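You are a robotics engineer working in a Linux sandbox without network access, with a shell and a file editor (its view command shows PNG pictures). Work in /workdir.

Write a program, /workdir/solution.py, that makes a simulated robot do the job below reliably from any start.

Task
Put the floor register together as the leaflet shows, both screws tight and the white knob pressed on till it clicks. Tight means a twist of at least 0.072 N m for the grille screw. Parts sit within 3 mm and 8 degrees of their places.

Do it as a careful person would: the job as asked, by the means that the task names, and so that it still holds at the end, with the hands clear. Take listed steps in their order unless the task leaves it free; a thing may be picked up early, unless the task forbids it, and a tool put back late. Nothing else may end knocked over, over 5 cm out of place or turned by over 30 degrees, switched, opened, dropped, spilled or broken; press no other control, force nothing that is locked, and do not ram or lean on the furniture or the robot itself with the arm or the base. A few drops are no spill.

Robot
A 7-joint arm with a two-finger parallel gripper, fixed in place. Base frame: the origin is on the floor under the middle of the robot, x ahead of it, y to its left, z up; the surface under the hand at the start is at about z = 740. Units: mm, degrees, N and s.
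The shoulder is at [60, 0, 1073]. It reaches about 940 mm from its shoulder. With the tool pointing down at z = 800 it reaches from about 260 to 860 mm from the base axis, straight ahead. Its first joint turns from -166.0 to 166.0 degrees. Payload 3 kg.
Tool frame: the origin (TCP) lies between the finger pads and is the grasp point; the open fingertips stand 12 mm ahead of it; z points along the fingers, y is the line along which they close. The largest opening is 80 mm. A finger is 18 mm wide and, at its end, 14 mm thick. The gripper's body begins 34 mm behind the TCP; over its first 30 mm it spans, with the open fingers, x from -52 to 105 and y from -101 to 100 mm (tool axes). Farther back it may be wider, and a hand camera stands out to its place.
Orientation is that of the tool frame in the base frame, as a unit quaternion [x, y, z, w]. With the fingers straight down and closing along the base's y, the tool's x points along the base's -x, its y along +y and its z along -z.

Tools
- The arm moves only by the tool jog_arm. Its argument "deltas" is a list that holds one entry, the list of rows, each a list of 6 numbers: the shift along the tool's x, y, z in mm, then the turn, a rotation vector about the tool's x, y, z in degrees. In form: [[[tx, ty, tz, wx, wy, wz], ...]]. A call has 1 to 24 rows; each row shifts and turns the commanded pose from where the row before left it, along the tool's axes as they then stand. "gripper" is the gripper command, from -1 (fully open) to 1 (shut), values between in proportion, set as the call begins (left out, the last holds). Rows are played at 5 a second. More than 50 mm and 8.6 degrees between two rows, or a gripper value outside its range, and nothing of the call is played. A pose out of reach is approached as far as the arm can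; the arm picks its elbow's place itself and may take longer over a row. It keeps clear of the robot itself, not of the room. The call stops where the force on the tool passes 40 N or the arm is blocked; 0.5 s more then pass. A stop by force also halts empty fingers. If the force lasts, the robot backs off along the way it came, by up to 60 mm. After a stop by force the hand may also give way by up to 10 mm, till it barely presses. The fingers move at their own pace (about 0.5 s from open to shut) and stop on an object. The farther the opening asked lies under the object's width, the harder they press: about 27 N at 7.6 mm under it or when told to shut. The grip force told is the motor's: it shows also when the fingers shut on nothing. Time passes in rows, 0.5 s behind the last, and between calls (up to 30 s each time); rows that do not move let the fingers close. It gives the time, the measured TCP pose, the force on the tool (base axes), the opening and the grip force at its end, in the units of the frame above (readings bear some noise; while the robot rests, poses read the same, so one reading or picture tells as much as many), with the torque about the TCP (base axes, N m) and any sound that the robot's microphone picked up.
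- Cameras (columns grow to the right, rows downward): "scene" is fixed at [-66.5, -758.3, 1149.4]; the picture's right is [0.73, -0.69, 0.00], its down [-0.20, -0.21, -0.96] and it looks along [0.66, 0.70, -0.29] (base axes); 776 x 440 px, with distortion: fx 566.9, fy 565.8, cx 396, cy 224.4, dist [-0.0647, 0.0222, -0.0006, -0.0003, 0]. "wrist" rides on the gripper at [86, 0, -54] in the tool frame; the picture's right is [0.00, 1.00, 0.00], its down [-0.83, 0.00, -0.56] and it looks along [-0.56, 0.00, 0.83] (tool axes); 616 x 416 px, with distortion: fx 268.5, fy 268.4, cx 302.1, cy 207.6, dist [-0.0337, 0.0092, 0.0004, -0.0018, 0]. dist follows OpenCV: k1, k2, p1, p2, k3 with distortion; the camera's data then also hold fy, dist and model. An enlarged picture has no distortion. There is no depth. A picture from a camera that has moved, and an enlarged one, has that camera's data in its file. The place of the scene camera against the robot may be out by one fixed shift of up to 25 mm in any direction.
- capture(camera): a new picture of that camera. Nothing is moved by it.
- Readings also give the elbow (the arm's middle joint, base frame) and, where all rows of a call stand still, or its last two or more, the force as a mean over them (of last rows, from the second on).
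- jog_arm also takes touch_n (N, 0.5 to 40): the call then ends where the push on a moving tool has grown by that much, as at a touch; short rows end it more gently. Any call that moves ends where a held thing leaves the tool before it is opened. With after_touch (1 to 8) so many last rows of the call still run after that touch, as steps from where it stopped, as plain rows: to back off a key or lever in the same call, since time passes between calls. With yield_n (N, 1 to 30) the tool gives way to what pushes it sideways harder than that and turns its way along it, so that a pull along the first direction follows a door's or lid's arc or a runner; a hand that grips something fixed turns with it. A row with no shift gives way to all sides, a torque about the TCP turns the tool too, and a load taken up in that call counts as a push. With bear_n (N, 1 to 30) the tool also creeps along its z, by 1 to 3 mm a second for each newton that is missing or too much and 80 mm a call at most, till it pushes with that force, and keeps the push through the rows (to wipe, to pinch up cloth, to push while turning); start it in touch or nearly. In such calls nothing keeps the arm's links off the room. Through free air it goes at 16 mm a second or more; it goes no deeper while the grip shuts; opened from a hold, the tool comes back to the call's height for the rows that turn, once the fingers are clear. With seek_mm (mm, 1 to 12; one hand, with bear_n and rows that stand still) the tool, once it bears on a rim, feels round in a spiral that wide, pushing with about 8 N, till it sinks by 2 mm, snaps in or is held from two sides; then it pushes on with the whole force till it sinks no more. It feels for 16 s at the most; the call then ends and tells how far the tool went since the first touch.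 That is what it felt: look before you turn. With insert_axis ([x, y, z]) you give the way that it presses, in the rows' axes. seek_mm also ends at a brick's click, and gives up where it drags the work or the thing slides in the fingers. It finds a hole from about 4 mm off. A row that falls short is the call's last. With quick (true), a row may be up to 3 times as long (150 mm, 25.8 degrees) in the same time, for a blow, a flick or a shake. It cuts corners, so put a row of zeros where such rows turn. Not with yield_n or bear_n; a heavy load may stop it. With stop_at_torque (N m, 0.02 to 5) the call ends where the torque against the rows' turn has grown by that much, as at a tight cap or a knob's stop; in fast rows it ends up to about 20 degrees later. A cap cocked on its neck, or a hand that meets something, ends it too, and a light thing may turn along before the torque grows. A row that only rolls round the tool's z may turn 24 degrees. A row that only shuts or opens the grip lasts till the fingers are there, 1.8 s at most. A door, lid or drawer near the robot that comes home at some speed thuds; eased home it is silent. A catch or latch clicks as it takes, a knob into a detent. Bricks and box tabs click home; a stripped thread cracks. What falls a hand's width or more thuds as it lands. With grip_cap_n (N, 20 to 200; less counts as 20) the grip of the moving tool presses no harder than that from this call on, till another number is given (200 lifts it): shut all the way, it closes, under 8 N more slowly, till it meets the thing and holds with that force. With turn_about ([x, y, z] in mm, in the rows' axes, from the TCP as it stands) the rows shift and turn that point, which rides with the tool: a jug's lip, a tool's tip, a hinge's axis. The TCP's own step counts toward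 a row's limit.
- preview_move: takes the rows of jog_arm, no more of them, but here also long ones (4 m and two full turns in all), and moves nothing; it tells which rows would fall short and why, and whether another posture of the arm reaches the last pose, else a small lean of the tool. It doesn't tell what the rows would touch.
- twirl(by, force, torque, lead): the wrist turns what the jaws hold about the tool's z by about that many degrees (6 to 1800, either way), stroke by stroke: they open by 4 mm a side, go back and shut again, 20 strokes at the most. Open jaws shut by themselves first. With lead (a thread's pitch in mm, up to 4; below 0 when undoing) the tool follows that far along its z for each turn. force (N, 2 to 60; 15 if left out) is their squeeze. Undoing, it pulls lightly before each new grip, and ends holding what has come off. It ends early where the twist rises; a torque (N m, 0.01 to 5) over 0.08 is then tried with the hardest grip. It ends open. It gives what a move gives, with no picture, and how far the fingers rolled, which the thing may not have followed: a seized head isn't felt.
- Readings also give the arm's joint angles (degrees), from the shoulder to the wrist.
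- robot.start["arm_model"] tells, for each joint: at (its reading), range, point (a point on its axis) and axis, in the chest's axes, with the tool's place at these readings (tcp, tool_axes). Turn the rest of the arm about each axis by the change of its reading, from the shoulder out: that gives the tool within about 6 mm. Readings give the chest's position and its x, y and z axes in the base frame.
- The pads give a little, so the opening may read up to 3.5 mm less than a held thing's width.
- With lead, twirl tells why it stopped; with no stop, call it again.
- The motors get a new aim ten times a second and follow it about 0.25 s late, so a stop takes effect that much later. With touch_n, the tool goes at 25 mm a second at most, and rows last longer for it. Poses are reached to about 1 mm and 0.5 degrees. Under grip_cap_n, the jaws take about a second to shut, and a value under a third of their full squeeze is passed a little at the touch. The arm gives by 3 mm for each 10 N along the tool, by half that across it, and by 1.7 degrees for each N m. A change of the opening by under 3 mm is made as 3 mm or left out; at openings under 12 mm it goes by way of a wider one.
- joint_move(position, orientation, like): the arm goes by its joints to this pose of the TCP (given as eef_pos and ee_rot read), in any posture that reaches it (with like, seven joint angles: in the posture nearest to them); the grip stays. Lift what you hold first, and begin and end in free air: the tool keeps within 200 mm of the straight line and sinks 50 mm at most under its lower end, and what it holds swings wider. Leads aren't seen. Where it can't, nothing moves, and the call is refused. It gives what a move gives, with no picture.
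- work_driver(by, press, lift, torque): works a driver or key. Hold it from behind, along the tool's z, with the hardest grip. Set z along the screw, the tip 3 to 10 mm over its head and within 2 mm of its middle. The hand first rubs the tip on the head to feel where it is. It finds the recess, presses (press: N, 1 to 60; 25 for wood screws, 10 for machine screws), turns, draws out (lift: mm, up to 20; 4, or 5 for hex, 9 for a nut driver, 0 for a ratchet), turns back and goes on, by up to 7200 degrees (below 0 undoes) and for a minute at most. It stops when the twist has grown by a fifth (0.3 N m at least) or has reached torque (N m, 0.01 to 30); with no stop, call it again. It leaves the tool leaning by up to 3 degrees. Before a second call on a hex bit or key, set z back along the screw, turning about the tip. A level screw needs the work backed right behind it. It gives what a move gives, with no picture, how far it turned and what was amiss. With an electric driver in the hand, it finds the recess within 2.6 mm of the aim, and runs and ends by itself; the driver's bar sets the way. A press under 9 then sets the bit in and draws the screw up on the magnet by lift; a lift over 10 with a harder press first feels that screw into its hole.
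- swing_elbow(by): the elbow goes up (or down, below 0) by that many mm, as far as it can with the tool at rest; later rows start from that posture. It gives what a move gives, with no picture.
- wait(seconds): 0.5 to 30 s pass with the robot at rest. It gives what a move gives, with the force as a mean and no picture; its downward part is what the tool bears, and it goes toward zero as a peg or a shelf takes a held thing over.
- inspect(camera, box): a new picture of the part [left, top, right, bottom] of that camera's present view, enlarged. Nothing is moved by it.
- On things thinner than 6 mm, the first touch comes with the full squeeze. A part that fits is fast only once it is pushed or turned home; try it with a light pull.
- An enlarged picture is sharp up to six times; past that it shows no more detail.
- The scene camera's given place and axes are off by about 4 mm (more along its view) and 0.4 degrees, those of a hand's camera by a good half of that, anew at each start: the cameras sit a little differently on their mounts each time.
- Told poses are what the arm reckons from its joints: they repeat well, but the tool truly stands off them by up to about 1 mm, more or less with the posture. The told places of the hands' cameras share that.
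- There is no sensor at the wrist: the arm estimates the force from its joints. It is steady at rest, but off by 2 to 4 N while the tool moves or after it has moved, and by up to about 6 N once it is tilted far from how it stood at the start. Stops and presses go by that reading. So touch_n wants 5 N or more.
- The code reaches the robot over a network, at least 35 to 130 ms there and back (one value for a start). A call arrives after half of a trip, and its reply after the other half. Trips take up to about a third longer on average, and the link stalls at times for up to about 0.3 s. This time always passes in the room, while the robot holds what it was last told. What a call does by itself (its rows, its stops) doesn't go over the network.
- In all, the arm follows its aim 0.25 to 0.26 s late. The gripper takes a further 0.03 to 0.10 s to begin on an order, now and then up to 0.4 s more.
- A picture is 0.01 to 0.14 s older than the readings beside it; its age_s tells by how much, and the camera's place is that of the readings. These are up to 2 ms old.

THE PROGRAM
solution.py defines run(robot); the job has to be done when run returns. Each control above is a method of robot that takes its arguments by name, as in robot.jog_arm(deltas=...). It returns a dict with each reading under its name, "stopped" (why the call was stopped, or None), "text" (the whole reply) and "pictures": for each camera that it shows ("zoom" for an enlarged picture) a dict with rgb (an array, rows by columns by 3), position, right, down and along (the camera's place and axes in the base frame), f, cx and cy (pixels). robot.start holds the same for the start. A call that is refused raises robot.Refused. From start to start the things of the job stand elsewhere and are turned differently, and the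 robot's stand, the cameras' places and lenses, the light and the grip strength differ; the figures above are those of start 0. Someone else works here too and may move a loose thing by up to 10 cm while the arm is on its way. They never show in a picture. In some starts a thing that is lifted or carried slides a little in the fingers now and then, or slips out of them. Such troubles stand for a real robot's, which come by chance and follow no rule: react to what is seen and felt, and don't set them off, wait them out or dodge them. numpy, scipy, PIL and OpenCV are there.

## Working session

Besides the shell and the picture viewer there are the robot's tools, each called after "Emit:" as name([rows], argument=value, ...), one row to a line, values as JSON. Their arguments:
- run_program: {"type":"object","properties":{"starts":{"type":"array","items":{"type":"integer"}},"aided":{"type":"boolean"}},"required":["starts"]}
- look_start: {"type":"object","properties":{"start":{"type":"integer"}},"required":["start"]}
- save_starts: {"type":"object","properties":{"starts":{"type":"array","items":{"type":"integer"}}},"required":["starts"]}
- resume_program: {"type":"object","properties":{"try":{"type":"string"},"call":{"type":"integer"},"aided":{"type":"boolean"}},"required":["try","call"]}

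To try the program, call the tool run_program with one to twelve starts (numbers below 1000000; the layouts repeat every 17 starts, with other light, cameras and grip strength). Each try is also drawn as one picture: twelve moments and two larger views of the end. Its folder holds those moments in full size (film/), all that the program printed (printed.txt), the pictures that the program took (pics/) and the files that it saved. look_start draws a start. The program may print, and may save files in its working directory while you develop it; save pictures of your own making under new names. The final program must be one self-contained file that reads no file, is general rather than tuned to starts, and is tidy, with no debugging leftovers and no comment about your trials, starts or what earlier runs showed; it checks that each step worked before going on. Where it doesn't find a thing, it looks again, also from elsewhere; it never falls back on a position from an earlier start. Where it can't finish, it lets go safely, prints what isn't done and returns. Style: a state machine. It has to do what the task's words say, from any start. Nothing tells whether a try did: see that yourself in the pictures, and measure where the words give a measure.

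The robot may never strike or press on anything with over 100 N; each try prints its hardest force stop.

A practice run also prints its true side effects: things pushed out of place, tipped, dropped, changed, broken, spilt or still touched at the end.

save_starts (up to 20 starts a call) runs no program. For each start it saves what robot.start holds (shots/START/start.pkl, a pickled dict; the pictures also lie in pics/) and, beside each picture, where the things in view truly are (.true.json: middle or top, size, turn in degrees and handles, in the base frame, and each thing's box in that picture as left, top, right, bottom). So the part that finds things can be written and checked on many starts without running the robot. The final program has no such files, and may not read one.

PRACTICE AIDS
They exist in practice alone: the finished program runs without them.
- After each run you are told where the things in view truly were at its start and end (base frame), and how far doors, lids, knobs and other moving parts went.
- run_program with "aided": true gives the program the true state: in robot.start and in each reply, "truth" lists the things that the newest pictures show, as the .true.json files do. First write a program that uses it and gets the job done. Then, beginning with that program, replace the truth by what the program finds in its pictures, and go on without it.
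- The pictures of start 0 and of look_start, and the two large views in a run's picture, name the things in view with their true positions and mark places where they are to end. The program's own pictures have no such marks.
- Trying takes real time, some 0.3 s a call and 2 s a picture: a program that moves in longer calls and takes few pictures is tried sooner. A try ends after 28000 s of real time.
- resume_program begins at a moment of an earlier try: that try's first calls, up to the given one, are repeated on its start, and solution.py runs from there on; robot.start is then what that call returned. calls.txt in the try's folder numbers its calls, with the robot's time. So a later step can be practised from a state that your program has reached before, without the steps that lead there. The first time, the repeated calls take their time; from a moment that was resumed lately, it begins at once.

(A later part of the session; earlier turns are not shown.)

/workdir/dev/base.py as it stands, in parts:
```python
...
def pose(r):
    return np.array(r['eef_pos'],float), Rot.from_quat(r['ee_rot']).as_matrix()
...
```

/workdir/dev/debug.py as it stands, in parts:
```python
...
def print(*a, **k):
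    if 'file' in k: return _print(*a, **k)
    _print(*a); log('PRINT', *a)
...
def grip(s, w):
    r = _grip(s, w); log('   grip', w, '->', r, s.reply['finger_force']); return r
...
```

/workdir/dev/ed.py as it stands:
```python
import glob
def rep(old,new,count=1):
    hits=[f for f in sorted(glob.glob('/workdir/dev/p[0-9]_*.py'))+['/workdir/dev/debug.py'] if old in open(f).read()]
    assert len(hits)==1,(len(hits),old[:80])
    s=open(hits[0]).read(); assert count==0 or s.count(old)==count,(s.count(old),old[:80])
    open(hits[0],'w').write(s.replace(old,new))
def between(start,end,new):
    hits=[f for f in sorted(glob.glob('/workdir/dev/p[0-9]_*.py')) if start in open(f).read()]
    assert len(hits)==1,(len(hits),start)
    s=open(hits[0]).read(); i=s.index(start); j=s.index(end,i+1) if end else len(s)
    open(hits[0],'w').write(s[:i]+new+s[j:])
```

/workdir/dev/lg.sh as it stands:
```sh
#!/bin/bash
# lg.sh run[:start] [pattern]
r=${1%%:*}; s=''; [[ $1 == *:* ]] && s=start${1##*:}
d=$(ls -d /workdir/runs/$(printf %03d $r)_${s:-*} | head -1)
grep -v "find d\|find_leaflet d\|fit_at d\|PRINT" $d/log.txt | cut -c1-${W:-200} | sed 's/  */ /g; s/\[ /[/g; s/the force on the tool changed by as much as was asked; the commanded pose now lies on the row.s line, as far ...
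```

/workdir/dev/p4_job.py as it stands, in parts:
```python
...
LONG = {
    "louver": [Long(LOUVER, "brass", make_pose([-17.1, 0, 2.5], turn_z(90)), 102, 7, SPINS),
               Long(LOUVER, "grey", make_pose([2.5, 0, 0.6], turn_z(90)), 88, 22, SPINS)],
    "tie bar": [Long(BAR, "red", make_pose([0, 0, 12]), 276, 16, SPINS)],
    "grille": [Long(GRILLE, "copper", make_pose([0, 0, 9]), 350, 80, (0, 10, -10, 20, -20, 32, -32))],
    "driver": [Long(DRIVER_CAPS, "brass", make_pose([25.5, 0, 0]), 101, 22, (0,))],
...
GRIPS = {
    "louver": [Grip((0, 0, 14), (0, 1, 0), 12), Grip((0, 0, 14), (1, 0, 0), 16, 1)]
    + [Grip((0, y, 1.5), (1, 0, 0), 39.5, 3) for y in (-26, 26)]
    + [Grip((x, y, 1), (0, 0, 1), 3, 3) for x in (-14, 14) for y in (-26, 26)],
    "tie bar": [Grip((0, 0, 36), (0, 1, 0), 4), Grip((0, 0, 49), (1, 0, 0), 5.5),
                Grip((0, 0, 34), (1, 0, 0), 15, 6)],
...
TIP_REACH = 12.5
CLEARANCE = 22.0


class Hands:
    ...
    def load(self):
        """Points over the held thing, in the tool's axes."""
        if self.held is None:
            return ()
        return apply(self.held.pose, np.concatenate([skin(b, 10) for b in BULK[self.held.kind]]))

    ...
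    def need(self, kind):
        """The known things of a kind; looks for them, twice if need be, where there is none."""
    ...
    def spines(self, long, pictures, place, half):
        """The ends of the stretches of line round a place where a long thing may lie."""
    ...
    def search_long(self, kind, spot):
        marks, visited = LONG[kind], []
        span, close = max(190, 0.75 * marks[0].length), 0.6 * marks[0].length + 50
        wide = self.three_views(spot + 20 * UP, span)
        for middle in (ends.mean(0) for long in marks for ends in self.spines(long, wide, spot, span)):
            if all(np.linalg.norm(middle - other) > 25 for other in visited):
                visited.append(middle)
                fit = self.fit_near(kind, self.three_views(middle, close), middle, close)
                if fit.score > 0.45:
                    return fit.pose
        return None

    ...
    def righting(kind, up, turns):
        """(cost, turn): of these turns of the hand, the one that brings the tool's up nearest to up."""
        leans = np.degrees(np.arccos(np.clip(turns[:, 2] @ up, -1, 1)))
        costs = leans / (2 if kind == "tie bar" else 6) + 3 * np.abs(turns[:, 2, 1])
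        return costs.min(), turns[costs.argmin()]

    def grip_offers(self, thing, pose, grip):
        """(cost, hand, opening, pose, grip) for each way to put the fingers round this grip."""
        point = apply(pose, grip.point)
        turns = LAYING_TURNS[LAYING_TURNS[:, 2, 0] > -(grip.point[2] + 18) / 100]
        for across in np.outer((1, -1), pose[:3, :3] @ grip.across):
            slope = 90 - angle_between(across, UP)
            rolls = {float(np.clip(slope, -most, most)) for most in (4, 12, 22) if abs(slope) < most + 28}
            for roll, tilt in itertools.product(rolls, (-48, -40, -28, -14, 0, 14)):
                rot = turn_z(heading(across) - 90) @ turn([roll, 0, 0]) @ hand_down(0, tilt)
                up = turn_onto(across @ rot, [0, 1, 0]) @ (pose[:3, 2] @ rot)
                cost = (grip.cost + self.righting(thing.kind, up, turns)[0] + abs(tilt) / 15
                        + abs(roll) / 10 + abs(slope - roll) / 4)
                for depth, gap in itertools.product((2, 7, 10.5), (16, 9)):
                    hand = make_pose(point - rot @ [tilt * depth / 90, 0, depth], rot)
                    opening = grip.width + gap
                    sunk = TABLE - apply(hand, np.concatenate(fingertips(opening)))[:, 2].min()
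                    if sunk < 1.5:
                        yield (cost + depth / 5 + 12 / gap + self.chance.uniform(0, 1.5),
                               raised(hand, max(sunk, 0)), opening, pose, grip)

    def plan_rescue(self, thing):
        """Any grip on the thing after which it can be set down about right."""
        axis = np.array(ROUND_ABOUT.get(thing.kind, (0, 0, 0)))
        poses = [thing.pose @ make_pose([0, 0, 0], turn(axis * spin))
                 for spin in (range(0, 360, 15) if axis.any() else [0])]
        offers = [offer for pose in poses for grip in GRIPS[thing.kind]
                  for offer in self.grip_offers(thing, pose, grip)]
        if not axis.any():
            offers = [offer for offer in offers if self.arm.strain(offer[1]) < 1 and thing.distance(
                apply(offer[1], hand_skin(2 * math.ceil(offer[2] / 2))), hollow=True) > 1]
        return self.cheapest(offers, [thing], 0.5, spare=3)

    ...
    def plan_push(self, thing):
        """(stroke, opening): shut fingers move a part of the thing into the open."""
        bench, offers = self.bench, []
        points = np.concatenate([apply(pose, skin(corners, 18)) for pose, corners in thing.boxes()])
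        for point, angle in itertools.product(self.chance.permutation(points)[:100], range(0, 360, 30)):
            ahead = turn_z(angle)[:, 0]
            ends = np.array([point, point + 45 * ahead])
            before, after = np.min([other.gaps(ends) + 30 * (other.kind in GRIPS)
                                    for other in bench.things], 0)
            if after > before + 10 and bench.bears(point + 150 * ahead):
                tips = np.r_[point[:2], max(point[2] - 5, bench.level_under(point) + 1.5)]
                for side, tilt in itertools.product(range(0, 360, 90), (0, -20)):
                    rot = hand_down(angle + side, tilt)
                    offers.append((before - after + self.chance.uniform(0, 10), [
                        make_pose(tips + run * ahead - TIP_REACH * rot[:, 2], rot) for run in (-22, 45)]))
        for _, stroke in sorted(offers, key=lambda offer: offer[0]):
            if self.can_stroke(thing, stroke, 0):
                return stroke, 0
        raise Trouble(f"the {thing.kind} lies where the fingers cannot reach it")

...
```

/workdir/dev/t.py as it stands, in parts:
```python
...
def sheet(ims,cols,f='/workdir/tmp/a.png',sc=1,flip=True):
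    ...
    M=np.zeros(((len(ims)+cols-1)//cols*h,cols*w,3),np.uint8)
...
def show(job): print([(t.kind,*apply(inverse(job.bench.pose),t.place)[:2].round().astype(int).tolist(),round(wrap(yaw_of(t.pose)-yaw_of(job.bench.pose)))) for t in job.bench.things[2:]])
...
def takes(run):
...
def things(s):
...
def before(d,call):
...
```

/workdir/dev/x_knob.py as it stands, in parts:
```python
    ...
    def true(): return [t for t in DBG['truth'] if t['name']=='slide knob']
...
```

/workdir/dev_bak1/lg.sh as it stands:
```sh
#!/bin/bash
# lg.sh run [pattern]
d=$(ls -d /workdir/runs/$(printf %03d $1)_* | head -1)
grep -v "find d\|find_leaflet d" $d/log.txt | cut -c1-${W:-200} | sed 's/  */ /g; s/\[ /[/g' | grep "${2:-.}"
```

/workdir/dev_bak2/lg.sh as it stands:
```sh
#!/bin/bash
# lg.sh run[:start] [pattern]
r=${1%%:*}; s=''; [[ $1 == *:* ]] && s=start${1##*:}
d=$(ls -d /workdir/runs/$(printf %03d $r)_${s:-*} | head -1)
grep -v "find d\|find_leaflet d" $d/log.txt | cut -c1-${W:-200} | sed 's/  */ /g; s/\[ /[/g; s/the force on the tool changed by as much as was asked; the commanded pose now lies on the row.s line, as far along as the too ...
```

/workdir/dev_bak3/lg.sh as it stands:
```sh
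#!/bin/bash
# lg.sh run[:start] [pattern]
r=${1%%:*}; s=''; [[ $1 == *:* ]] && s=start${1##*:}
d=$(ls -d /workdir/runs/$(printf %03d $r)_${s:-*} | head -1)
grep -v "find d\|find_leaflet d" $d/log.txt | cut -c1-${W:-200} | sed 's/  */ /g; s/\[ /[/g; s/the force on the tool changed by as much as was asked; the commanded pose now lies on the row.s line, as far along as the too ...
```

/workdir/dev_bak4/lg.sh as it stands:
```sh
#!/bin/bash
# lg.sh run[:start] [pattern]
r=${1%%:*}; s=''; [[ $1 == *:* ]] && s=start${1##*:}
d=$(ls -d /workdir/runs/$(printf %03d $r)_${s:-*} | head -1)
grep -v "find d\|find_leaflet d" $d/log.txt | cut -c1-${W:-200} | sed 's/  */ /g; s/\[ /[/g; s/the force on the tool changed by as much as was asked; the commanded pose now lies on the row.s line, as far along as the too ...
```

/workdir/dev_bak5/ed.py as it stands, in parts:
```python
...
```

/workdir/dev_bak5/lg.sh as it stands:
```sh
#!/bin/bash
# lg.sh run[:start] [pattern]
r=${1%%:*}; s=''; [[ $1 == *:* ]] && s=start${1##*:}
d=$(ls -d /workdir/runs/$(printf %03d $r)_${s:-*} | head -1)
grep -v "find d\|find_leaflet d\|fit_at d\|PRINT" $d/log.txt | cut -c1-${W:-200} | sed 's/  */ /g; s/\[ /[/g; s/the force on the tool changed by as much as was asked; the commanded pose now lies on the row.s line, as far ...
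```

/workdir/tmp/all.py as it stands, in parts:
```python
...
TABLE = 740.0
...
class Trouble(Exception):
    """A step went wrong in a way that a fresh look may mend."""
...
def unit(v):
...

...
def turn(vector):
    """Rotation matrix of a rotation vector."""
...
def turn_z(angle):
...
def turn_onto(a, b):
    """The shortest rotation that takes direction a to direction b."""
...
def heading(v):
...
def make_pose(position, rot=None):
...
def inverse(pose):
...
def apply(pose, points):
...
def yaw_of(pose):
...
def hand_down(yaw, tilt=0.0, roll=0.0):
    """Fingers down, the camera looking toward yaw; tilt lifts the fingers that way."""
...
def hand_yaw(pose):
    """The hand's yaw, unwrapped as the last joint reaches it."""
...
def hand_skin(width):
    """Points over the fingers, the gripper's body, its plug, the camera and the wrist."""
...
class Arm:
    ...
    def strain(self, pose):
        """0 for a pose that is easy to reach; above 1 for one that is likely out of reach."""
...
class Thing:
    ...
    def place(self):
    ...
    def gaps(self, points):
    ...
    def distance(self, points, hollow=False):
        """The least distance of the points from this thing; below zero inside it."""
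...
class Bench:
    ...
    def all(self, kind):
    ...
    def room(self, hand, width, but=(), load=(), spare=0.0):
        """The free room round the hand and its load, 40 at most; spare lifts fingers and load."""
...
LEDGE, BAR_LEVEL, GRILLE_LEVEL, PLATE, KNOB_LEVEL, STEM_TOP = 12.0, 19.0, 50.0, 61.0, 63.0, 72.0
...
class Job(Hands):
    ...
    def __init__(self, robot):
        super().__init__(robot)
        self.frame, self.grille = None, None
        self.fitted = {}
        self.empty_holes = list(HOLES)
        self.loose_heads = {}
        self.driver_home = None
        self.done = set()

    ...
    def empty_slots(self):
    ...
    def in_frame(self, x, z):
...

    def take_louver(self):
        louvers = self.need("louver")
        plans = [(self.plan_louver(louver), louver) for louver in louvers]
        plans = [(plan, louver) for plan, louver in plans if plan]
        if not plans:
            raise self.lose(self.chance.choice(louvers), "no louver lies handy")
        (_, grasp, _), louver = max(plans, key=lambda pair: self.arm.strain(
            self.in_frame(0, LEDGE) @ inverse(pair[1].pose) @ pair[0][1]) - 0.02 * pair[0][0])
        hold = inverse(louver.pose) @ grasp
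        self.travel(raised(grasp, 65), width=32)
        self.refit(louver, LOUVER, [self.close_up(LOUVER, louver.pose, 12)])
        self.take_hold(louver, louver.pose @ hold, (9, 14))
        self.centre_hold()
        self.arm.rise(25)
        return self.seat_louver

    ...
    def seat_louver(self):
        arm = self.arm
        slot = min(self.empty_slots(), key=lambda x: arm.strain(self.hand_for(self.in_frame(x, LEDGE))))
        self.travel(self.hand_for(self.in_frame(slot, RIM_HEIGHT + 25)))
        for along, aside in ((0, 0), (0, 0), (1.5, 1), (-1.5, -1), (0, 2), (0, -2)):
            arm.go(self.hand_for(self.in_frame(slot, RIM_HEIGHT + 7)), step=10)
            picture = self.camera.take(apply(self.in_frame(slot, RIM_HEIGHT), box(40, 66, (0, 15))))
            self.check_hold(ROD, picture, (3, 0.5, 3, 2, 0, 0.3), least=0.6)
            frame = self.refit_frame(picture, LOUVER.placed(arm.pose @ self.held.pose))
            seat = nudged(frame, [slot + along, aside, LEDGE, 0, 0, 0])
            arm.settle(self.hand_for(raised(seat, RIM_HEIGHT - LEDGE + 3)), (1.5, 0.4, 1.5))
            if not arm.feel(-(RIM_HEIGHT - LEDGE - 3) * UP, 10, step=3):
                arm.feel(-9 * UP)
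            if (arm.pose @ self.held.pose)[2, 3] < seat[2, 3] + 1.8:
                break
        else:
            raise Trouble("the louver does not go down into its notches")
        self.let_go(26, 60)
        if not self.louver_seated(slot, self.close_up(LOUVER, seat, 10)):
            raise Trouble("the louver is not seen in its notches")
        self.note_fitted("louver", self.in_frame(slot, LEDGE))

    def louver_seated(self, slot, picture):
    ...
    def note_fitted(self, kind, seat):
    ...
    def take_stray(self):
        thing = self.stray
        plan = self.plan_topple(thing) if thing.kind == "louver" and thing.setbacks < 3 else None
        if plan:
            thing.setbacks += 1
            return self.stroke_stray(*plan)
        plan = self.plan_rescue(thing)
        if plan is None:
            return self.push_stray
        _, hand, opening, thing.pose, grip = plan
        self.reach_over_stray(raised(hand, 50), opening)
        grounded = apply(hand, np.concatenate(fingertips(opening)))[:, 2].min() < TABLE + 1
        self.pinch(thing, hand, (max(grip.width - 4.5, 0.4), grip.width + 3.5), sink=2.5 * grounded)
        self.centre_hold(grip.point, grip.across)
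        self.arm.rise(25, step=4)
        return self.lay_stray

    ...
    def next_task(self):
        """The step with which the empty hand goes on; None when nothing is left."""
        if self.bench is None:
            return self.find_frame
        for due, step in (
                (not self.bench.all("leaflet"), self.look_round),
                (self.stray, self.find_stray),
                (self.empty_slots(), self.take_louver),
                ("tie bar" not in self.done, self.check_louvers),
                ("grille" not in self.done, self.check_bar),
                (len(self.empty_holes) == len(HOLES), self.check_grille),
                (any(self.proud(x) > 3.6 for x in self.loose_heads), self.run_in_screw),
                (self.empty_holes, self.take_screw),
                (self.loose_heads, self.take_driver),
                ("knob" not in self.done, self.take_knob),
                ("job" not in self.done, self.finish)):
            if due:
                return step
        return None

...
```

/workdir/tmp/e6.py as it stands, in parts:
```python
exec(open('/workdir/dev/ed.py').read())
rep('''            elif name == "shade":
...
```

```bash
cd /workdir; W=230 dev/lg.sh 51:180 "SEARCH\|STEP\|TROUBLE\|SURVEY\|left the\|WILD" | cut -c1-230 | head -70
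```

```text
[0 0s] STEP find_frame
[10 11s] STEP look_round
[19 25s] SURVEY [('leaflet', 84, 109, 1), ('grille', 13, -147, 0), ('tie bar', 388, 20, 9), ('driver', 318, -126, -32), ('louver', -242, -33, 115), ('louver', -483, -17, -43), ('louver', -229, -140, 6), ('louver', -255, 100, -68),
[19 25s] STEP take_louver
[28 50s] STEP seat_louver
[42 74s] STEP take_louver
[51 90s] jog_arm {} -> stopped in row 5: the held thing left the tool; the commanded pose is now the measured one [525.3 583.4 783.2] F [-1.9 -0.1 -0.3] w 0.0 
[51 90s] TROUBLE take_louver the arm stopped: stopped in row 5: the held thing left the tool; the commanded pose is now the measured one
[53 94s] STEP find_stray
[71 123s] SEARCH louver [-482.47 -17.68 25. ] -> (array([-480.56, -19.74, 1.75]), 'x', array([0.74, -0.67, 0.01]), 'z', array([-0.01, 0. , 1. ])) []
[71 123s] STEP take_louver
[79 142s] STEP seat_louver
[82 147s] jog_arm {} -> the held thing left the tool (injected) [543.3 227.5 837.3] F [-0.6 1.2 -0.1] w 0.0 
[82 147s] TROUBLE seat_louver the arm stopped: the held thing left the tool (injected)
[84 151s] STEP find_stray
[102 179s] SEARCH louver [-126.16 -0.97 78.9 ] -> (array([-243.8 , 32.32, 0.9 ]), 'x', array([-0.43, 0.9 , -0.03]), 'z', array([-0. , 0.03, 1. ])) []
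[102 179s] STEP take_louver
[110 198s] STEP seat_louver
[148 243s] TROUBLE seat_louver the louver does not go down into its notches
[152 246s] WILD [34.2 36.97 -0. ]
[155 253s] jog_arm {} -> the held thing left the tool (injected) [554.6 240.9 889. ] F [1.9 -0.7 -2.9] w 0.0 
[157 257s] STEP find_stray
[175 286s] SEARCH louver [-129.06 17.3 138.95] -> (array([-89.58, 3.36, 13.69]), 'x', array([0.63, 0.75, -0.21]), 'z', array([0.2 , 0.11, 0.97])) []
[175 286s] STEP take_stray
[184 311s] STEP lay_stray
[190 323s] STEP find_stray
[208 352s] SEARCH louver [-219.55 -170.14 4.74] -> (array([-218.08, -168.92, -0.2 ]), 'x', array([0.7 , 0.71, -0.02]), 'z', array([0.02, 0.02, 1. ])) []
[208 352s] STEP take_louver
[217 371s] STEP seat_louver
[219 371s] WILD [32.51 -9.14 -0. ]
[222 380s] jog_arm {} -> the held thing left the tool (injected) [530.4 276.1 915.4] F [-2.2 0.8 2.4] w 0.0 
[222 380s] TROUBLE seat_louver the arm stopped: the held thing left the tool (injected)
[224 384s] STEP find_stray
[242 414s] SEARCH louver [-177.47 -4.17 160.49] -> (array([-195.52, 38.28, 5.72]), 'x', array([0.9 , -0.44, 0.09]), 'z', array([-0.05, 0.11, 0.99])) []
[242 414s] STEP take_stray
[249 436s] STEP lay_stray
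[255 447s] STEP find_stray
[273 474s] SEARCH louver [-275.24 100.17 0.15] -> (array([-274.8 , 101.1 , -0.57]), 'x', array([1., -0., -0.]), 'z', array([0., -0., 1.])) []
[273 474s] STEP take_louver
[283 494s] jog_arm {} -> stopped in row 4: the held thing left the tool; the commanded pose is now the measured one [523.6 582. 784.2] F [-2. -0.2 -0.7] w 0.0 
[283 494s] TROUBLE take_louver the arm stopped: stopped in row 4: the held thing left the tool; the commanded pose is now the measured one
[285 497s] STEP find_stray
[303 523s] SEARCH louver [-480.86 -19.56 26.35] -> (array([-481.6 , -18.83, 0.6 ]), 'x', array([0.75, -0.66, -0.01]), 'z', array([0.01, -0.01, 1. ])) []
[303 523s] STEP take_louver
[312 544s] STEP seat_louver
[357 598s] TROUBLE seat_louver the louver does not go down into its notches
[365 612s] STEP find_stray
[383 641s] SEARCH louver [-217.71 -168.81 1.19] -> (array([-217.49, -168.64, -0.06]), 'x', array([0.69, 0.72, -0.02]), 'z', array([0.01, 0.01, 1. ])) []
[383 641s] STEP take_louver
[393 663s] STEP seat_louver
[431 708s] TROUBLE seat_louver the louver does not go down into its notches
[433 712s] STEP seat_louver
[472 756s] TROUBLE seat_louver the louver does not go down into its notches
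[480 771s] STEP find_stray
[498 798s] SEARCH louver [-274.81 100.63 1.38] -> (array([-274.49, 101.12, -0.22]), 'x', array([1. , 0. , -0.01]), 'z', array([0.01, 0. , 1. ])) []
[498 798s] STEP take_louver
[506 817s] STEP seat_louver
[540 861s] TROUBLE seat_louver the louver does not go down into its notches
[542 864s] STEP seat_louver
[582 910s] TROUBLE seat_louver the louver does not go down into its notches
```

```bash
cd /workdir; cat > tmp/x.py <<'E'
exec(open('/workdir/dev/t.py').read())
d='/workdir/runs/051_start175'
for c in (20,378):
    n,job=before(d,c); print(n); show(job)
print(job.empty_slots(), job.bench.pose[:3,3], yaw_of(job.bench.pose), job.arm.shoulder)
L=job.bench.all('louver')[0]
for side,tilt in itertools.product((0,180),(0,-10,8)):
    for h,roll in ((18,0),(23,9),(23,-9)):
        hand=L.pose@make_pose([0,0,h],hand_down(side,tilt,roll))
        print(side,tilt,roll,round(job.arm.strain(hand),2),round(job.bench.room(hand,32,[L]),1), [round(job.arm.strain(job.in_frame(x,LEDGE)@make_pose([0,0,18],hand_down(side,tilt))),2) for x in job.empty_slots()])
E
python3 tmp/x.py; grep -c "did not reach\|no place to look" runs/051_start175/log.txt; grep "TROUBLE" runs/051_start175/log.txt | head -5 | cut -c1-150
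```

```text
19
[('leaflet', 51, 139, 5), ('grille', 4, -189, 0), ('tie bar', 339, 37, 177), ('driver', 297, -205, 1), ('louver', -278, -61, 16), ('louver', -377, -213, 9), ('louver', -498, -192, -75), ('louver', -361, -33, -1), ('louver', -273, -191, -119), ('louver', -463, -80, 20), ('louver', -287, 147, 139), ('knob', 475, -21, 1), ('block', 290, -58, 0), ('stand', 339, 37, 177)]
377
[('leaflet', 51, 139, 5), ('grille', 4, -189, 0), ('tie bar', 339, 37, 177), ('driver', 297, -205, 1), ('louver', -287, 147, 139), ('knob', 475, -21, 1), ('block', 290, -58, 0), ('stand', 339, 37, 177), ('fitted louver', -126, 0, 0), ('fitted louver', -84, 0, 0), ('fitted louver', -42, 0, 0), ('fitted louver', 0, 0, 0), ('fitted louver', 42, 0, 0), ('fitted louver', 84, 0, 0)]
[126.0] [644.21 150.32 740.  ] -90.07941022090887 [  60.     -0.02 1073.  ]
0 0 0 2.31 28.6 [0.39]
0 0 9 2.53 14.9 [0.39]
0 0 -9 2.1 36.0 [0.39]
0 -10 0 3.08 35.8 [0.39]
0 -10 9 3.3 28.4 [0.39]
0 -10 -9 2.85 33.9 [0.39]
0 8 0 1.76 16.3 [0.39]
0 8 9 1.98 4.2 [0.39]
0 8 -9 1.57 29.4 [0.39]
180 0 0 2.31 28.6 [0.0]
180 0 9 2.1 36.0 [0.0]
180 0 -9 2.53 14.9 [0.0]
180 -10 0 1.64 13.3 [0.0]
180 -10 9 1.44 27.4 [0.0]
180 -10 -9 1.85 1.7 [0.0]
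180 8 0 2.92 35.4 [0.0]
180 8 9 2.7 34.4 [0.0]
180 8 -9 3.14 25.9 [0.0]
0
[56 99s] TROUBLE seat_louver the arm stopped: the held thing left the tool (injected)
[120 223s] TROUBLE seat_louver the arm stopped: the held thing left the tool (injected)
[188 351s] TROUBLE seat_louver the arm stopped: the held thing left the tool (injected)
[242 452s] TROUBLE take_louver the louver is not where it was
[377 678s] TROUBLE take_louver no louver lies handy
```

```bash
cd /workdir; W=200 dev/lg.sh 51:180 | awk '/^\[8[2-9] |^\[9[0-9] |^\[10[0-2] /' | cut -c1-200; cat > tmp/x2.py <<'E'
exec(open('/workdir/dev/t.py').read())
d='/workdir/runs/051_start180'
T=[p for p in takes(d) if 84<p.call<=102]
print([p.call for p in T])
sheet([cv2.resize(p.rgb[:,:,::-1],(616,416)) for p in T],3)
E
python3 tmp/x2.py
```

```text
[82 147s] jog_arm {} -> the held thing left the tool (injected) [543.3 227.5 837.3] F [-0.6 1.2 -0.1] w 0.0 
[82 147s] TROUBLE seat_louver the arm stopped: the held thing left the tool (injected)
[84 151s] STEP find_stray
[102 179s] fit#38 LOUVER fit_long[0.87, 0.87, 0.87, 0.54, 0.48] d [0.27 -1.3 7.42 0.53 -28.22 0.58] score 0.87 n 718 at [576.13 344.81 740.9 ] 25.6
[102 179s] fit#39 LOUVER fit_long[0.87, 0.87, 0.87, 0.86, 0.85] d [-2.24 -2.98 -10.24 1.71 31.23 -3.98] score 0.87 n 719 at [576.12 344.81 741.05] 25.6
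[102 179s] SEARCH louver [-126.16 -0.97 78.9 ] -> (array([-243.8 , 32.32, 0.9 ]), 'x', array([-0.43, 0.9 , -0.03]), 'z', array([-0. , 0.03, 1. ])) []
[102 179s] STEP take_louver
[87, 90, 93, 96, 99, 102]
```

View /workdir/tmp/a.png

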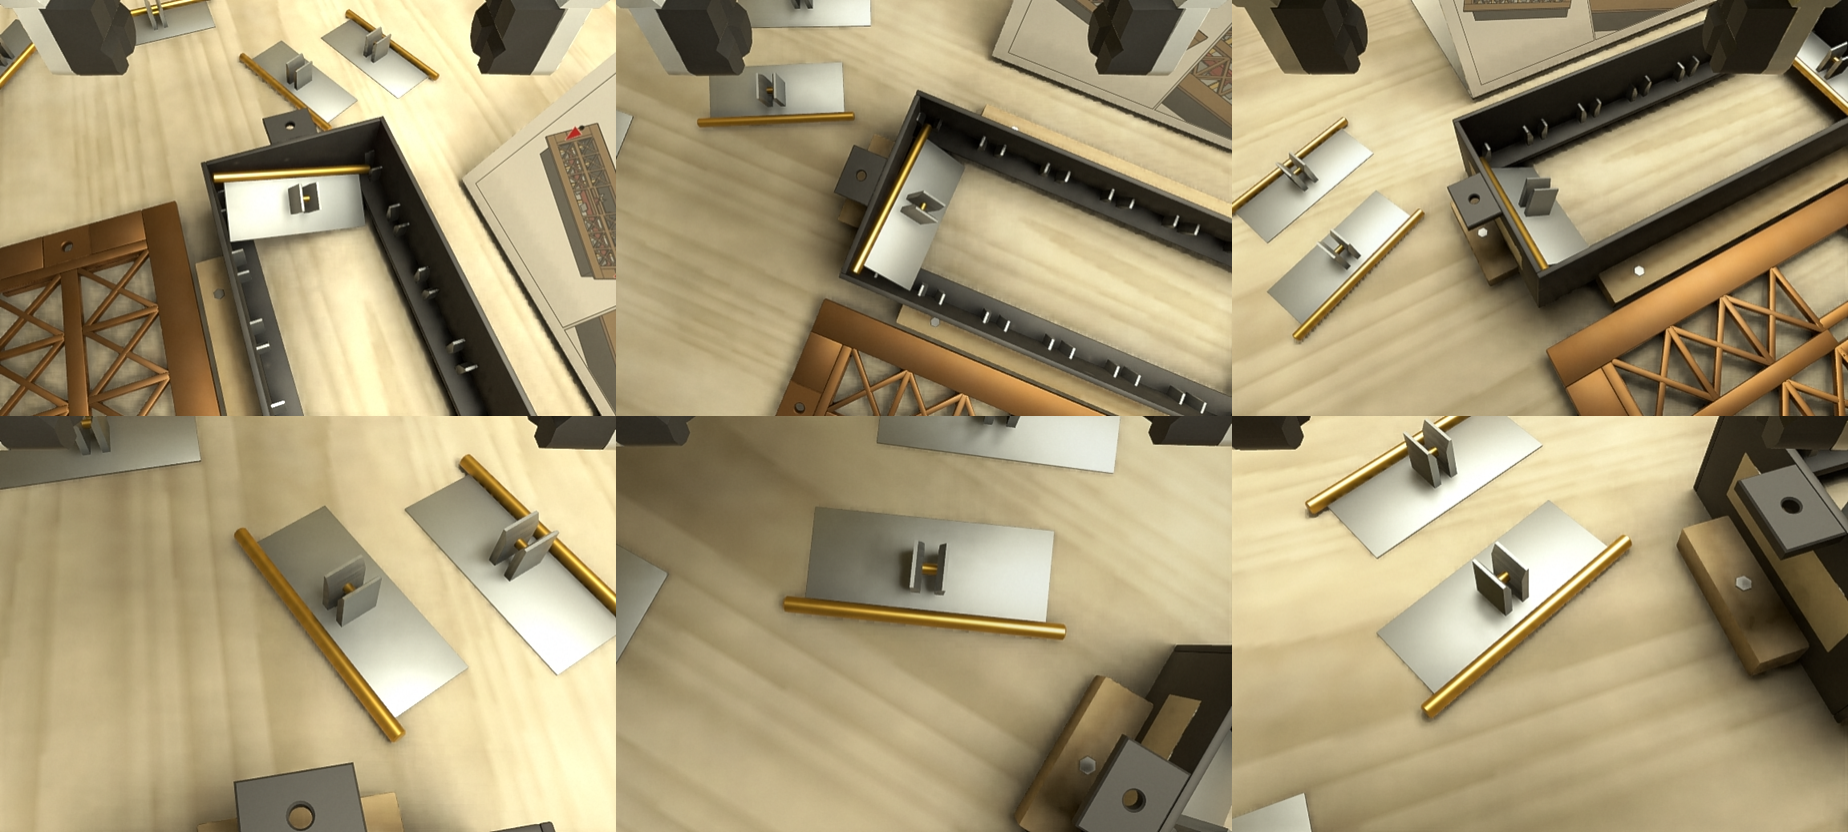

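```bash
cd /workdir; ls -d runs/*start{5,22,39,56,73,90,107,124,141,158} 2>/dev/null; for d in runs/*start{124,141,158}; do echo $d; grep "SURVEY" $d/log.txt | head -1 | cut -c1-420; grep "FRAME_RIM measure" $d/log.txt | head -1 | cut -c1-200; done; ls runs/051_start175 | head -30 | tr '\n' ' '; python3 - <<'E'
import json,glob
for f in glob.glob('/workdir/shots/5/pics/*.true.json'):
    j=json.load(open(f)); j=j if isinstance(j,list) else j.get('things',j)
    print(f)
    for t in j: print('  ',t['name'],t.get('centre',t.get('top')),t.get('yaw'))
E
```

```text
runs/019_start5
runs/042_start124
runs/043_start141
runs/044_start158
runs/042_start124
runs/043_start141
runs/044_start158
[19 25s] SURVEY [('leaflet', 50, 139, 5), ('grille', 3, -189, 0), ('tie bar', 337, 36, 177), ('driver', 296, -205, 1), ('louver', -278, -60, 16), ('louver', -362, -33, -1), ('louver', -274, -191, -119), ('louver', -499, -192, -75), ('louver', -378, -213, 9), ('louver', -287, 146, 139), ('louver', -463, -79, 20), ('knob', 476, -22, -1), ('block', 290, -55, -2)]
calls.txt film film.png fit001_FRAME.jpg fit002_?.jpg fit003_FRAME_RIM.jpg fit004_LEAFLET.jpg fit032_LOUVER.jpg fit033_?.jpg fit034_FRAME_RIM.jpg fit035_LOUVER.jpg fit036_LOUVER.jpg fit037_LOUVER.jpg fit038_LOUVER.jpg fit039_LOUVER.jpg fit040_LOUVER.jpg fit041_LOUVER.jpg fit042_LOUVER.jpg fit043_LOUVER.jpg fit044_LOUVER.jpg fit045_LOUVER.jpg fit046_LOUVER.jpg fit047_LOUVER.jpg fit048_LOUVER.jpg fit049_LOUVER.jpg fit050_LOUVER.jpg fit051_LOUVER.jpg fit052_LOUVER.jpg fit053_LOUVER.jpg fit054_LOUVER.jpg /workdir/shots/5/pics/000_wrist.true.json
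   louver [454.0, 423.0, 750.0] 151.0
   louver [585.0, 428.0, 750.0] -74.0
   louver [431.0, 528.0, 750.0] -81.0
   louver [453.0, 649.0, 750.0] -165.0
   louver [792.0, 437.0, 750.0] 50.0
   louver [566.0, 612.0, 750.0] -70.0
   louver [613.0, 510.0, 750.0] -90.0
   tie bar [681.0, -187.0, 772.0] -93.0
   floor grille [456.0, 146.0, 745.0] -90.0
   grille screw [614.0, -219.0, 743.0] -80.0
   grille screw [501.0, 75.0, 755.0] 3.0
   slide knob [624.0, -327.0, 749.0] -42.0
/workdir/shots/5/pics/000_scene.true.json
   louver [454.0, 423.0, 750.0] 151.0
   louver [585.0, 428.0, 750.0] -74.0
   louver [431.0, 528.0, 750.0] -81.0
   louver [453.0, 649.0, 750.0] -165.0
   louver [792.0, 437.0, 750.0] 50.0
   louver [566.0, 612.0, 750.0] -70.0
   louver [613.0, 510.0, 750.0] -90.0
   tie bar [681.0, -187.0, 772.0] -93.0
   floor grille [456.0, 146.0, 745.0] -90.0
   grille screw [614.0, -219.0, 743.0] -80.0
   grille screw [501.0, 75.0, 755.0] 3.0
   slide knob [624.0, -327.0, 749.0] -42.0
```

```bash
cd /workdir; W=200 dev/lg.sh 44:158 "SEARCH\|STEP\|TROUBLE" | head -40; sed -n 1,3p runs/044_start158/log.txt | cut -c1-200
```

```text
[0 0s] STEP find_frame
[10 11s] STEP look_round
[19 25s] STEP take_louver
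[27 48s] STEP seat_louver
[38 69s] STEP check_louver
[40 70s] STEP take_louver
[48 83s] STEP seat_louver
[58 101s] STEP check_louver
[60 102s] STEP take_louver
[68 115s] STEP seat_louver
[78 132s] STEP check_louver
[80 134s] STEP take_louver
[88 147s] STEP seat_louver
[100 169s] STEP check_louver
[102 170s] STEP take_louver
[111 184s] STEP seat_louver
[122 203s] STEP check_louver
[124 204s] STEP take_louver
[132 218s] STEP seat_louver
[144 239s] STEP check_louver
[146 240s] STEP take_louver
[146 240s] TROUBLE take_louver no louver can be gripped
[148 243s] STEP take_louver
[163 266s] TROUBLE take_louver no louver can be gripped
[164 272s] STEP take_louver
[173 285s] TROUBLE take_louver no louver can be gripped
[174 289s] STEP take_louver
[189 308s] TROUBLE take_louver no louver can be gripped
[190 314s] STEP take_louver
[199 326s] TROUBLE take_louver no louver can be gripped
[200 331s] STEP take_louver
[215 350s] TROUBLE take_louver no louver can be gripped
[216 357s] STEP take_louver
[225 370s] TROUBLE take_louver no louver can be gripped
[0 0s] STEP find_frame
[4 5s]   fit#1 FRAME find_frame d [-0.36 -8.07  0.    0.    0.   -0.08] score 0.88 n 74 at [644.07 149.64 740.  ] 89.9
[7 9s]   fit#2 ? calibrate d [-1.47  1.32  0.18  0.    0.    0.05] score 0.79 n 112 at [-1.47  1.32  0.18] 0.1
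```

```bash
cd /workdir; cat > tmp/x.py <<'E'
exec(open('/workdir/dev/t.py').read())
for k in range(17):
    T=things(k)
    F=[t for t in T if t['name']=='register frame']
    print(k,[ (np.round(F[0]['centre'][:2]),round(F[0]['yaw'])) if F else None], ' far:',[(t['name'],t['centre'][:2],round(math.hypot(t['centre'][0]-60*0,t['centre'][1])),round(t['yaw'])) for t in T if math.hypot(*t['centre'][:2])>790 and t['name']!='assembly leaflet'], 'near',[(t['name'],round(math.hypot(*t['centre'][:2]))) for t in T if math.hypot(*t['centre'][:2])<330])
E
python3 tmp/x.py | cut -c1-420
```

```text
0 [(array([595.,  50.]), -90)]  far: [('louver', [652.0, 516.0], 831, -4), ('tie bar', [724.0, -330.0], 796, -78), ('leaflet', [867.0, 34.0], 868, -89), ('slotted block', [724.0, -330.0], 796, -78)] near []
1 [(array([545.,  50.]), -90)]  far: [('leaflet', [795.0, 42.0], 796, -91)] near []
2 [(array([545., 150.]), -90)]  far: [('louver', [682.0, 534.0], 866, 97)] near []
3 [(array([ 421., -350.]), -135)]  far: [('leaflet', [621.0, -537.0], 821, -135)] near []
4 [(array([595.,  50.]), -90)]  far: [('louver', [815.0, 320.0], 876, -112), ('leaflet', [849.0, -17.0], 849, -90)] near []
5 [None]  far: [('louver', [453.0, 649.0], 791, -165), ('louver', [792.0, 437.0], 905, 50), ('louver', [566.0, 612.0], 834, -70), ('louver', [613.0, 510.0], 797, -90)] near []
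6 [(array([545.,  50.]), -90)]  far: [('louver', [689.0, 482.0], 841, 70), ('leaflet', [813.0, -23.0], 813, -90)] near []
7 [(array([491., 421.]), -45)]  far: [('louver', [340.0, 780.0], 851, 145), ('louver', [183.0, 777.0], 798, 2), ('tie bar', [758.0, 226.0], 791, -44), ('slide knob', [818.0, 266.0], 860, -124), ('leaflet', [681.0, 603.0], 910, -42), ('slotted block', [758.0, 226.0], 791, -44)] near []
8 [(array([545.,   0.]), -90)]  far: [('louver', [678.0, 449.0], 813, 168), ('leaflet', [809.0, -5.0], 809, -90)] near []
9 [(array([545.,   0.]), -90)]  far: [('leaflet', [810.0, 83.0], 814, -91)] near []
10 [(array([545., 100.]), -90)]  far: [('slide knob', [754.0, -252.0], 795, -102)] near []
11 [(array([ 491., -279.]), -135)]  far: [] near []
12 [(array([545.,  50.]), -90)]  far: [('leaflet', [819.0, 74.0], 822, -92)] near []
13 [(array([545., 100.]), -90)]  far: [('slide knob', [774.0, -211.0], 802, -164), ('leaflet', [810.0, 169.0], 827, -85)] near []
14 [(array([595.,  50.]), -90)]  far: [('louver', [773.0, 327.0], 839, 99), ('leaflet', [850.0, 42.0], 851, -89)] near []
15 [(array([545.,  50.]), -90)]  far: [('slide knob', [749.0, -312.0], 811, -167), ('leaflet', [809.0, 9.0], 809, -90)] near []
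16 [(array([545., 200.]), -90)]  far: [('louver', [613.0, 636.0], 883, 173), ('louver', [459.0, 716.0], 850, -94)] near []
```

```bash
cd /workdir; cat > tmp/x.py <<'E'
exec(open('/workdir/dev/t.py').read())
d='/workdir/runs/051_start175'
n,job=before(d,400); print(n,job.stray.pose[:3,3]); L=job.stray
print(job.plan_rescue(L))
offers=[o for g in GRIPS['louver'] for o in job.grip_offers(L,L.pose,g)]
print(len(offers))
rows=[]
for o in offers:
    s=job.arm.strain(o[1])
    rows.append((round(s,2),round(o[0],1),round(L.distance(apply(o[1],hand_skin(2*math.ceil(o[2]/2))),hollow=True),1),round(job.bench.room(o[1],o[2],[L],spare=3),1),o[1][:3,2].round(2).tolist(),o[4].point,o[4].across,round(o[1][2,3]-TABLE,1)))
for r in sorted(rows)[:30]: print(r)
def parts(arm,pose):
    fingers = pose[:3, 2]
    back = arm.shoulder - (pose[:3, 3] - 207 * fingers)
    back -= 88 * unit(back - (back @ fingers) * fingers)
    stretch = np.linalg.norm(back)
    twist = abs(hand_yaw(pose) - heading(pose[:3, 3]) - 45)
    slope = math.acos(min(1, (stretch ** 2 + 48200) / (786 * stretch))) + math.asin(back[2] / stretch)
    bend = math.degrees(slope + math.atan2(-fingers[:2] @ unit(back[:2]), -fingers[2]))
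    return np.array([(stretch - 670) / 44, (300 - stretch) / 80, (twist - 125) / 31,(bend - 98) / 27])
for t in (0,-10,-20,-28,-40,-48):
    print(t,parts(job.arm,L.pose@make_pose([0,0,20],hand_down(180,t))))
for t in (0,10,17):
    print(t,parts(job.arm,L.pose@make_pose([0,0,20],hand_down(0,t))))
E
python3 tmp/x.py
```

```text
399 [791.98 436.91 738.72]
None
144
(0.99, np.float64(4.0), 0.7, -2.2, [0.31, 0.36, -0.88], (0, 0, 14), (0, 1, 0), np.float64(14.8))
(0.99, np.float64(4.1), 0.7, -2.2, [0.31, 0.36, -0.88], (0, 0, 14), (0, 1, 0), np.float64(14.8))
(0.99, np.float64(4.7), 1.3, -10.6, [0.42, 0.49, -0.77], (0, 0, 14), (0, 1, 0), np.float64(14.8))
(0.99, np.float64(4.8), 5.0, -1.8, [0.31, 0.36, -0.88], (0, 0, 14), (0, 1, 0), np.float64(19.9))
(0.99, np.float64(4.8), 8.0, -2.2, [0.31, 0.36, -0.88], (0, 0, 14), (0, 1, 0), np.float64(23.5))
(0.99, np.float64(5.4), 1.3, -10.6, [0.42, 0.49, -0.77], (0, 0, 14), (0, 1, 0), np.float64(14.8))
(0.99, np.float64(5.4), 1.7, -13.3, [0.48, 0.56, -0.67], (0, 0, 14), (0, 1, 0), np.float64(14.8))
(0.99, np.float64(5.6), 5.8, -1.8, [0.31, 0.36, -0.88], (0, 0, 14), (0, 1, 0), np.float64(19.9))
(0.99, np.float64(5.7), 8.0, -6.3, [0.42, 0.49, -0.77], (0, 0, 14), (0, 1, 0), np.float64(23.8))
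(0.99, np.float64(5.8), 6.5, -8.7, [0.42, 0.49, -0.77], (0, 0, 14), (0, 1, 0), np.float64(20.1))
(0.99, np.float64(6.4), 5.0, -2.2, [0.31, 0.36, -0.88], (0, 0, 14), (0, 1, 0), np.float64(23.5))
(0.99, np.float64(6.8), 1.7, -13.3, [0.48, 0.56, -0.67], (0, 0, 14), (0, 1, 0), np.float64(14.8))
(0.99, np.float64(6.8), 5.0, -8.7, [0.42, 0.49, -0.77], (0, 0, 14), (0, 1, 0), np.float64(20.1))
(0.99, np.float64(7.3), 5.0, -9.8, [0.48, 0.56, -0.67], (0, 0, 14), (0, 1, 0), np.float64(23.9))
(0.99, np.float64(7.4), 6.9, -9.6, [0.48, 0.56, -0.67], (0, 0, 14), (0, 1, 0), np.float64(20.2))
(0.99, np.float64(7.5), 5.0, -9.6, [0.48, 0.56, -0.67], (0, 0, 14), (0, 1, 0), np.float64(20.2))
(0.99, np.float64(7.6), 5.0, -6.3, [0.42, 0.49, -0.77], (0, 0, 14), (0, 1, 0), np.float64(23.8))
(0.99, np.float64(8.1), 8.0, -9.8, [0.48, 0.56, -0.67], (0, 0, 14), (0, 1, 0), np.float64(23.9))
(np.float64(1.37), np.float64(4.3), 8.0, 8.2, [0.16, 0.18, -0.97], (0, 0, 14), (0, 1, 0), np.float64(23.3))
(np.float64(1.37), np.float64(4.8), 8.0, 8.2, [0.16, 0.18, -0.97], (0, 0, 14), (0, 1, 0), np.float64(23.3))
(np.float64(1.37), np.float64(5.0), 5.0, 8.2, [0.16, 0.18, -0.97], (0, 0, 14), (0, 1, 0), np.float64(23.3))
(np.float64(1.37), np.float64(5.3), 5.0, 8.2, [0.16, 0.18, -0.97], (0, 0, 14), (0, 1, 0), np.float64(23.3))
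(np.float64(1.39), np.float64(3.3), 5.9, 7.7, [0.16, 0.18, -0.97], (0, 0, 14), (0, 1, 0), np.float64(19.8))
(np.float64(1.39), np.float64(3.6), 5.9, 7.7, [0.16, 0.18, -0.97], (0, 0, 14), (0, 1, 0), np.float64(19.8))
(np.float64(1.39), np.float64(4.6), 5.0, 7.7, [0.16, 0.18, -0.97], (0, 0, 14), (0, 1, 0), np.float64(19.8))
(np.float64(1.39), np.float64(5.1), 5.0, 7.7, [0.16, 0.18, -0.97], (0, 0, 14), (0, 1, 0), np.float64(19.8))
(np.float64(1.42), np.float64(2.6), 0.9, 7.6, [0.16, 0.18, -0.97], (0, 0, 14), (0, 1, 0), np.float64(14.7))
(np.float64(1.42), np.float64(2.8), 0.9, 7.6, [0.16, 0.18, -0.97], (0, 0, 14), (0, 1, 0), np.float64(14.7))
(np.float64(1.42), np.float64(3.0), 0.9, 7.6, [0.16, 0.18, -0.97], (0, 0, 14), (0, 1, 0), np.float64(14.7))
(np.float64(1.42), np.float64(4.2), 0.9, 7.6, [0.16, 0.18, -0.97], (0, 0, 14), (0, 1, 0), np.float64(14.7))
0 [ 2.45 -5.97  0.99 -3.4 ]
-10 [ 1.76 -5.59  0.99 -2.99]
-20 [ 1.18 -5.27  0.99 -2.56]
-28 [ 0.81 -5.07  0.99 -1.84]
-40 [ 0.46 -4.88  0.99 -1.11]
-48 [ 0.35 -4.82  0.99 -0.69]
0 [ 2.45 -5.97 -3.24 -3.4 ]
10 [ 1.76 -5.59 -3.24 -2.99]
17 [ 1.34 -5.36 -3.24 -2.69]
```

```bash
cd /workdir; cp -r dev dev_bak6; cat > tmp/e.py <<'E'
exec(open('/workdir/dev/ed.py').read())
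rep('''        for middle in (ends.mean(0) for long in marks for ends in self.spines(long, wide, spot, span)):
''','''        middles = [ends.mean(0) for long in marks for ends in self.spines(long, wide, spot, span)]
        for middle in sorted(middles, key=lambda middle: np.linalg.norm(middle - spot) // 60):
''')
rep('''            rolls = {float(np.clip(slope, -most, most)) for most in (4, 12, 22) if abs(slope) < most + 28}
            for roll, tilt in itertools.product(rolls, (-48, -40, -28, -14, 0, 14)):
                rot = turn_z(heading(across) - 90) @ turn([roll, 0, 0]) @ hand_down(0, tilt)
                up = turn_onto(across @ rot, [0, 1, 0]) @ (pose[:3, 2] @ rot)
                cost = (grip.cost + self.righting(thing.kind, up, turns)[0] + abs(tilt) / 15
                        + abs(roll) / 10 + abs(slope - roll) / 4)
''','''            rolls = {float(np.clip(slope + askew, -most, most)) for most in (4, 12, 22) for askew in skews
                     if abs(slope) < most + 28}
            for roll, skew, tilt in itertools.product(rolls, skews, (-48, -40, -28, -14, 0, 14)):
                rot = turn_z(heading(across) - 90 + skew) @ turn([roll, 0, 0]) @ hand_down(0, tilt)
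                up = turn_onto(across @ rot, [0, 1, 0]) @ (pose[:3, 2] @ rot)
                cost = (grip.cost + self.righting(thing.kind, up, turns)[0] + abs(tilt) / 15
                        + abs(roll) / 10 + (abs(slope - roll) + abs(skew)) / 4)
''')
rep('''    def grip_offers(self, thing, pose, grip):
''','''    def grip_offers(self, thing, pose, grip, skews):
''')
rep('''    def plan_rescue(self, thing):
        """Any grip on the thing after which it can be set down about right."""
''','''    def plan_rescue(self, thing, skews=(0,)):
        """Any grip on the thing, askew by one of these angles, after which it can be set down right."""
''')
rep('''self.grip_offers(thing, pose, grip)]''','''self.grip_offers(thing, pose, grip, skews)]''')
rep('''        plan = self.plan_rescue(thing)
''','''        plan = self.plan_rescue(thing) or self.plan_rescue(thing, (0, 18, -18))
''')
rep('''            before, after = np.min([other.gaps(ends) + 30 * (other.kind in GRIPS)
                                    for other in bench.things], 0)
''','''            far = np.maximum(np.linalg.norm(ends[:, :2], axis=1) - EASY_REACH, 0)
            before, after = np.min([other.gaps(ends) + 30 * (other.kind in GRIPS)
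                                    for other in bench.things], 0) - 2 * far
''')
rep('''itertools.product(range(0, 360, 90), (0, -20)):
                    rot = hand_down(angle + side, tilt)
                    offers.append((before - after + self.chance.uniform(0, 10), [''','''itertools.product(range(0, 360, 90), (0, -20, -38)):
                    rot = hand_down(angle + side, tilt)
                    offers.append((before - after + abs(tilt) / 8 + self.chance.uniform(0, 10), [''')
rep('''CLEARANCE = 22.0
''','''CLEARANCE = 22.0
EASY_REACH = 800.0
''')
rep('''        else:
            raise Trouble("the louver does not go down into its notches")
''','''        else:
            self.suspect = Thing("louver", self.in_frame(slot, LEDGE))
            raise Trouble("the louver does not go down into its notches")
''')
rep('''        self.fitted = {}
        self.empty_holes''','''        self.fitted = {}
        self.suspect = None
        self.empty_holes''')
rep('''    def take_louver(self):
        louvers = self.need("louver")
''','''    def clear_slot(self):
        """A louver did not go in: another may have fallen into the frame there."""
        self.stray, self.suspect = self.suspect, None

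    def take_louver(self):
        louvers = self.need("louver")
''')
rep('''                (self.empty_slots(), self.take_louver),
''','''                (self.suspect, self.clear_slot),
                (self.empty_slots(), self.take_louver),
''')
rep('''        self.note_fitted("louver", self.in_frame(slot, LEDGE))
''','''        self.suspect = None
        self.note_fitted("louver", self.in_frame(slot, LEDGE))
''')
E
python3 tmp/e.py; cat dev/build.py; cat > tmp/x.py <<'E'
exec(open('/workdir/dev/t.py').read())
d='/workdir/runs/051_start175'
n,job=before(d,400); L=job.stray
t=time.time(); p=job.plan_rescue(L,(0,18,-18)); print(time.time()-t, p and (p[0],p[1][:3,2],p[1][:3,3],p[2],p[4],job.arm.strain(p[1]),job.bench.room(p[1],p[2],[L])))
t=time.time(); p=job.plan_push(L); print(time.time()-t,[ (q[:3,3],q[:3,2]) for q in p[0]])
d='/workdir/runs/051_start180'
n,job=before(d,90); T=[p for p in takes(d) if 84<p.call<=93]
spot=np.r_[job.stray.place[:2],TABLE]
for long in LONG['louver']:
    for e in job.spines(long,T,spot,190): print(long.tone,apply(inverse(job.bench.pose),e).round().tolist())
E
python3 tmp/x.py
```

```text
"""build.py final | dev [statefile [experiment.py]]"""
import glob,sys,base64
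src=''.join(open(f).read() for f in sorted(glob.glob('/workdir/dev/p[0-9]_*.py')))
if sys.argv[1]=='dev':
    res=base64.b64encode(open(sys.argv[2],'rb').read()).decode() if len(sys.argv)>2 and sys.argv[2]!='-' else ''
    src+='\nSTEP_NAMES="find_frame look_round take_louver seat_louver check_louvers take_bar seat_bar check_bar clear_screws take_grille seat_grille check_grille take_screw insert_screw run_in_screw take_driver align_driver tighten_screw return_driver take_knob set_knob_on press_knob finish find_stray take_stray push_stray lay_stray".split()\nRESUME=%r\nFRESH=dict(driver_home=None,loose_heads={},slot=None)\n'%res+open('/workdir/dev/debug.py').read()
    if len(sys.argv)>3: src+='\n'+open(sys.argv[3]).read()
open('/workdir/solution.py','w').write(src); compile(src,'s','exec'); print(len(src.split('\n')),'lines')
0.49858903884887695 (np.float64(12.601947763201656), array([ 0.43,  0.19, -0.88]), array([790.8 , 436.96, 759.9 ]), 28, Grip(point=(0, 0, 14), across=(0, 1, 0), width=12, cost=0.0), np.float64(0.6377123122578273), 10.912588045520398)
1.4141273498535156 [(array([805.37, 454.53, 764.32]), array([ 0.53,  0.31, -0.79])), (array([747.35, 421.03, 764.32]), array([ 0.53,  0.31, -0.79]))]
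brass [[-192.0, 36.0, 5.0], [-282.0, -6.0, 5.0]]
brass [[-142.0, 47.0, 17.0], [-146.0, -46.0, 46.0]]
brass [[-194.0, 30.0, 14.0], [-272.0, -6.0, 15.0]]
grey [[-206.0, 48.0, 15.0], [-275.0, 10.0, 12.0]]
grey [[-204.0, 19.0, 56.0], [-264.0, 39.0, -1.0]]
grey [[-199.0, 31.0, 13.0], [-239.0, 59.0, -2.0]]
```

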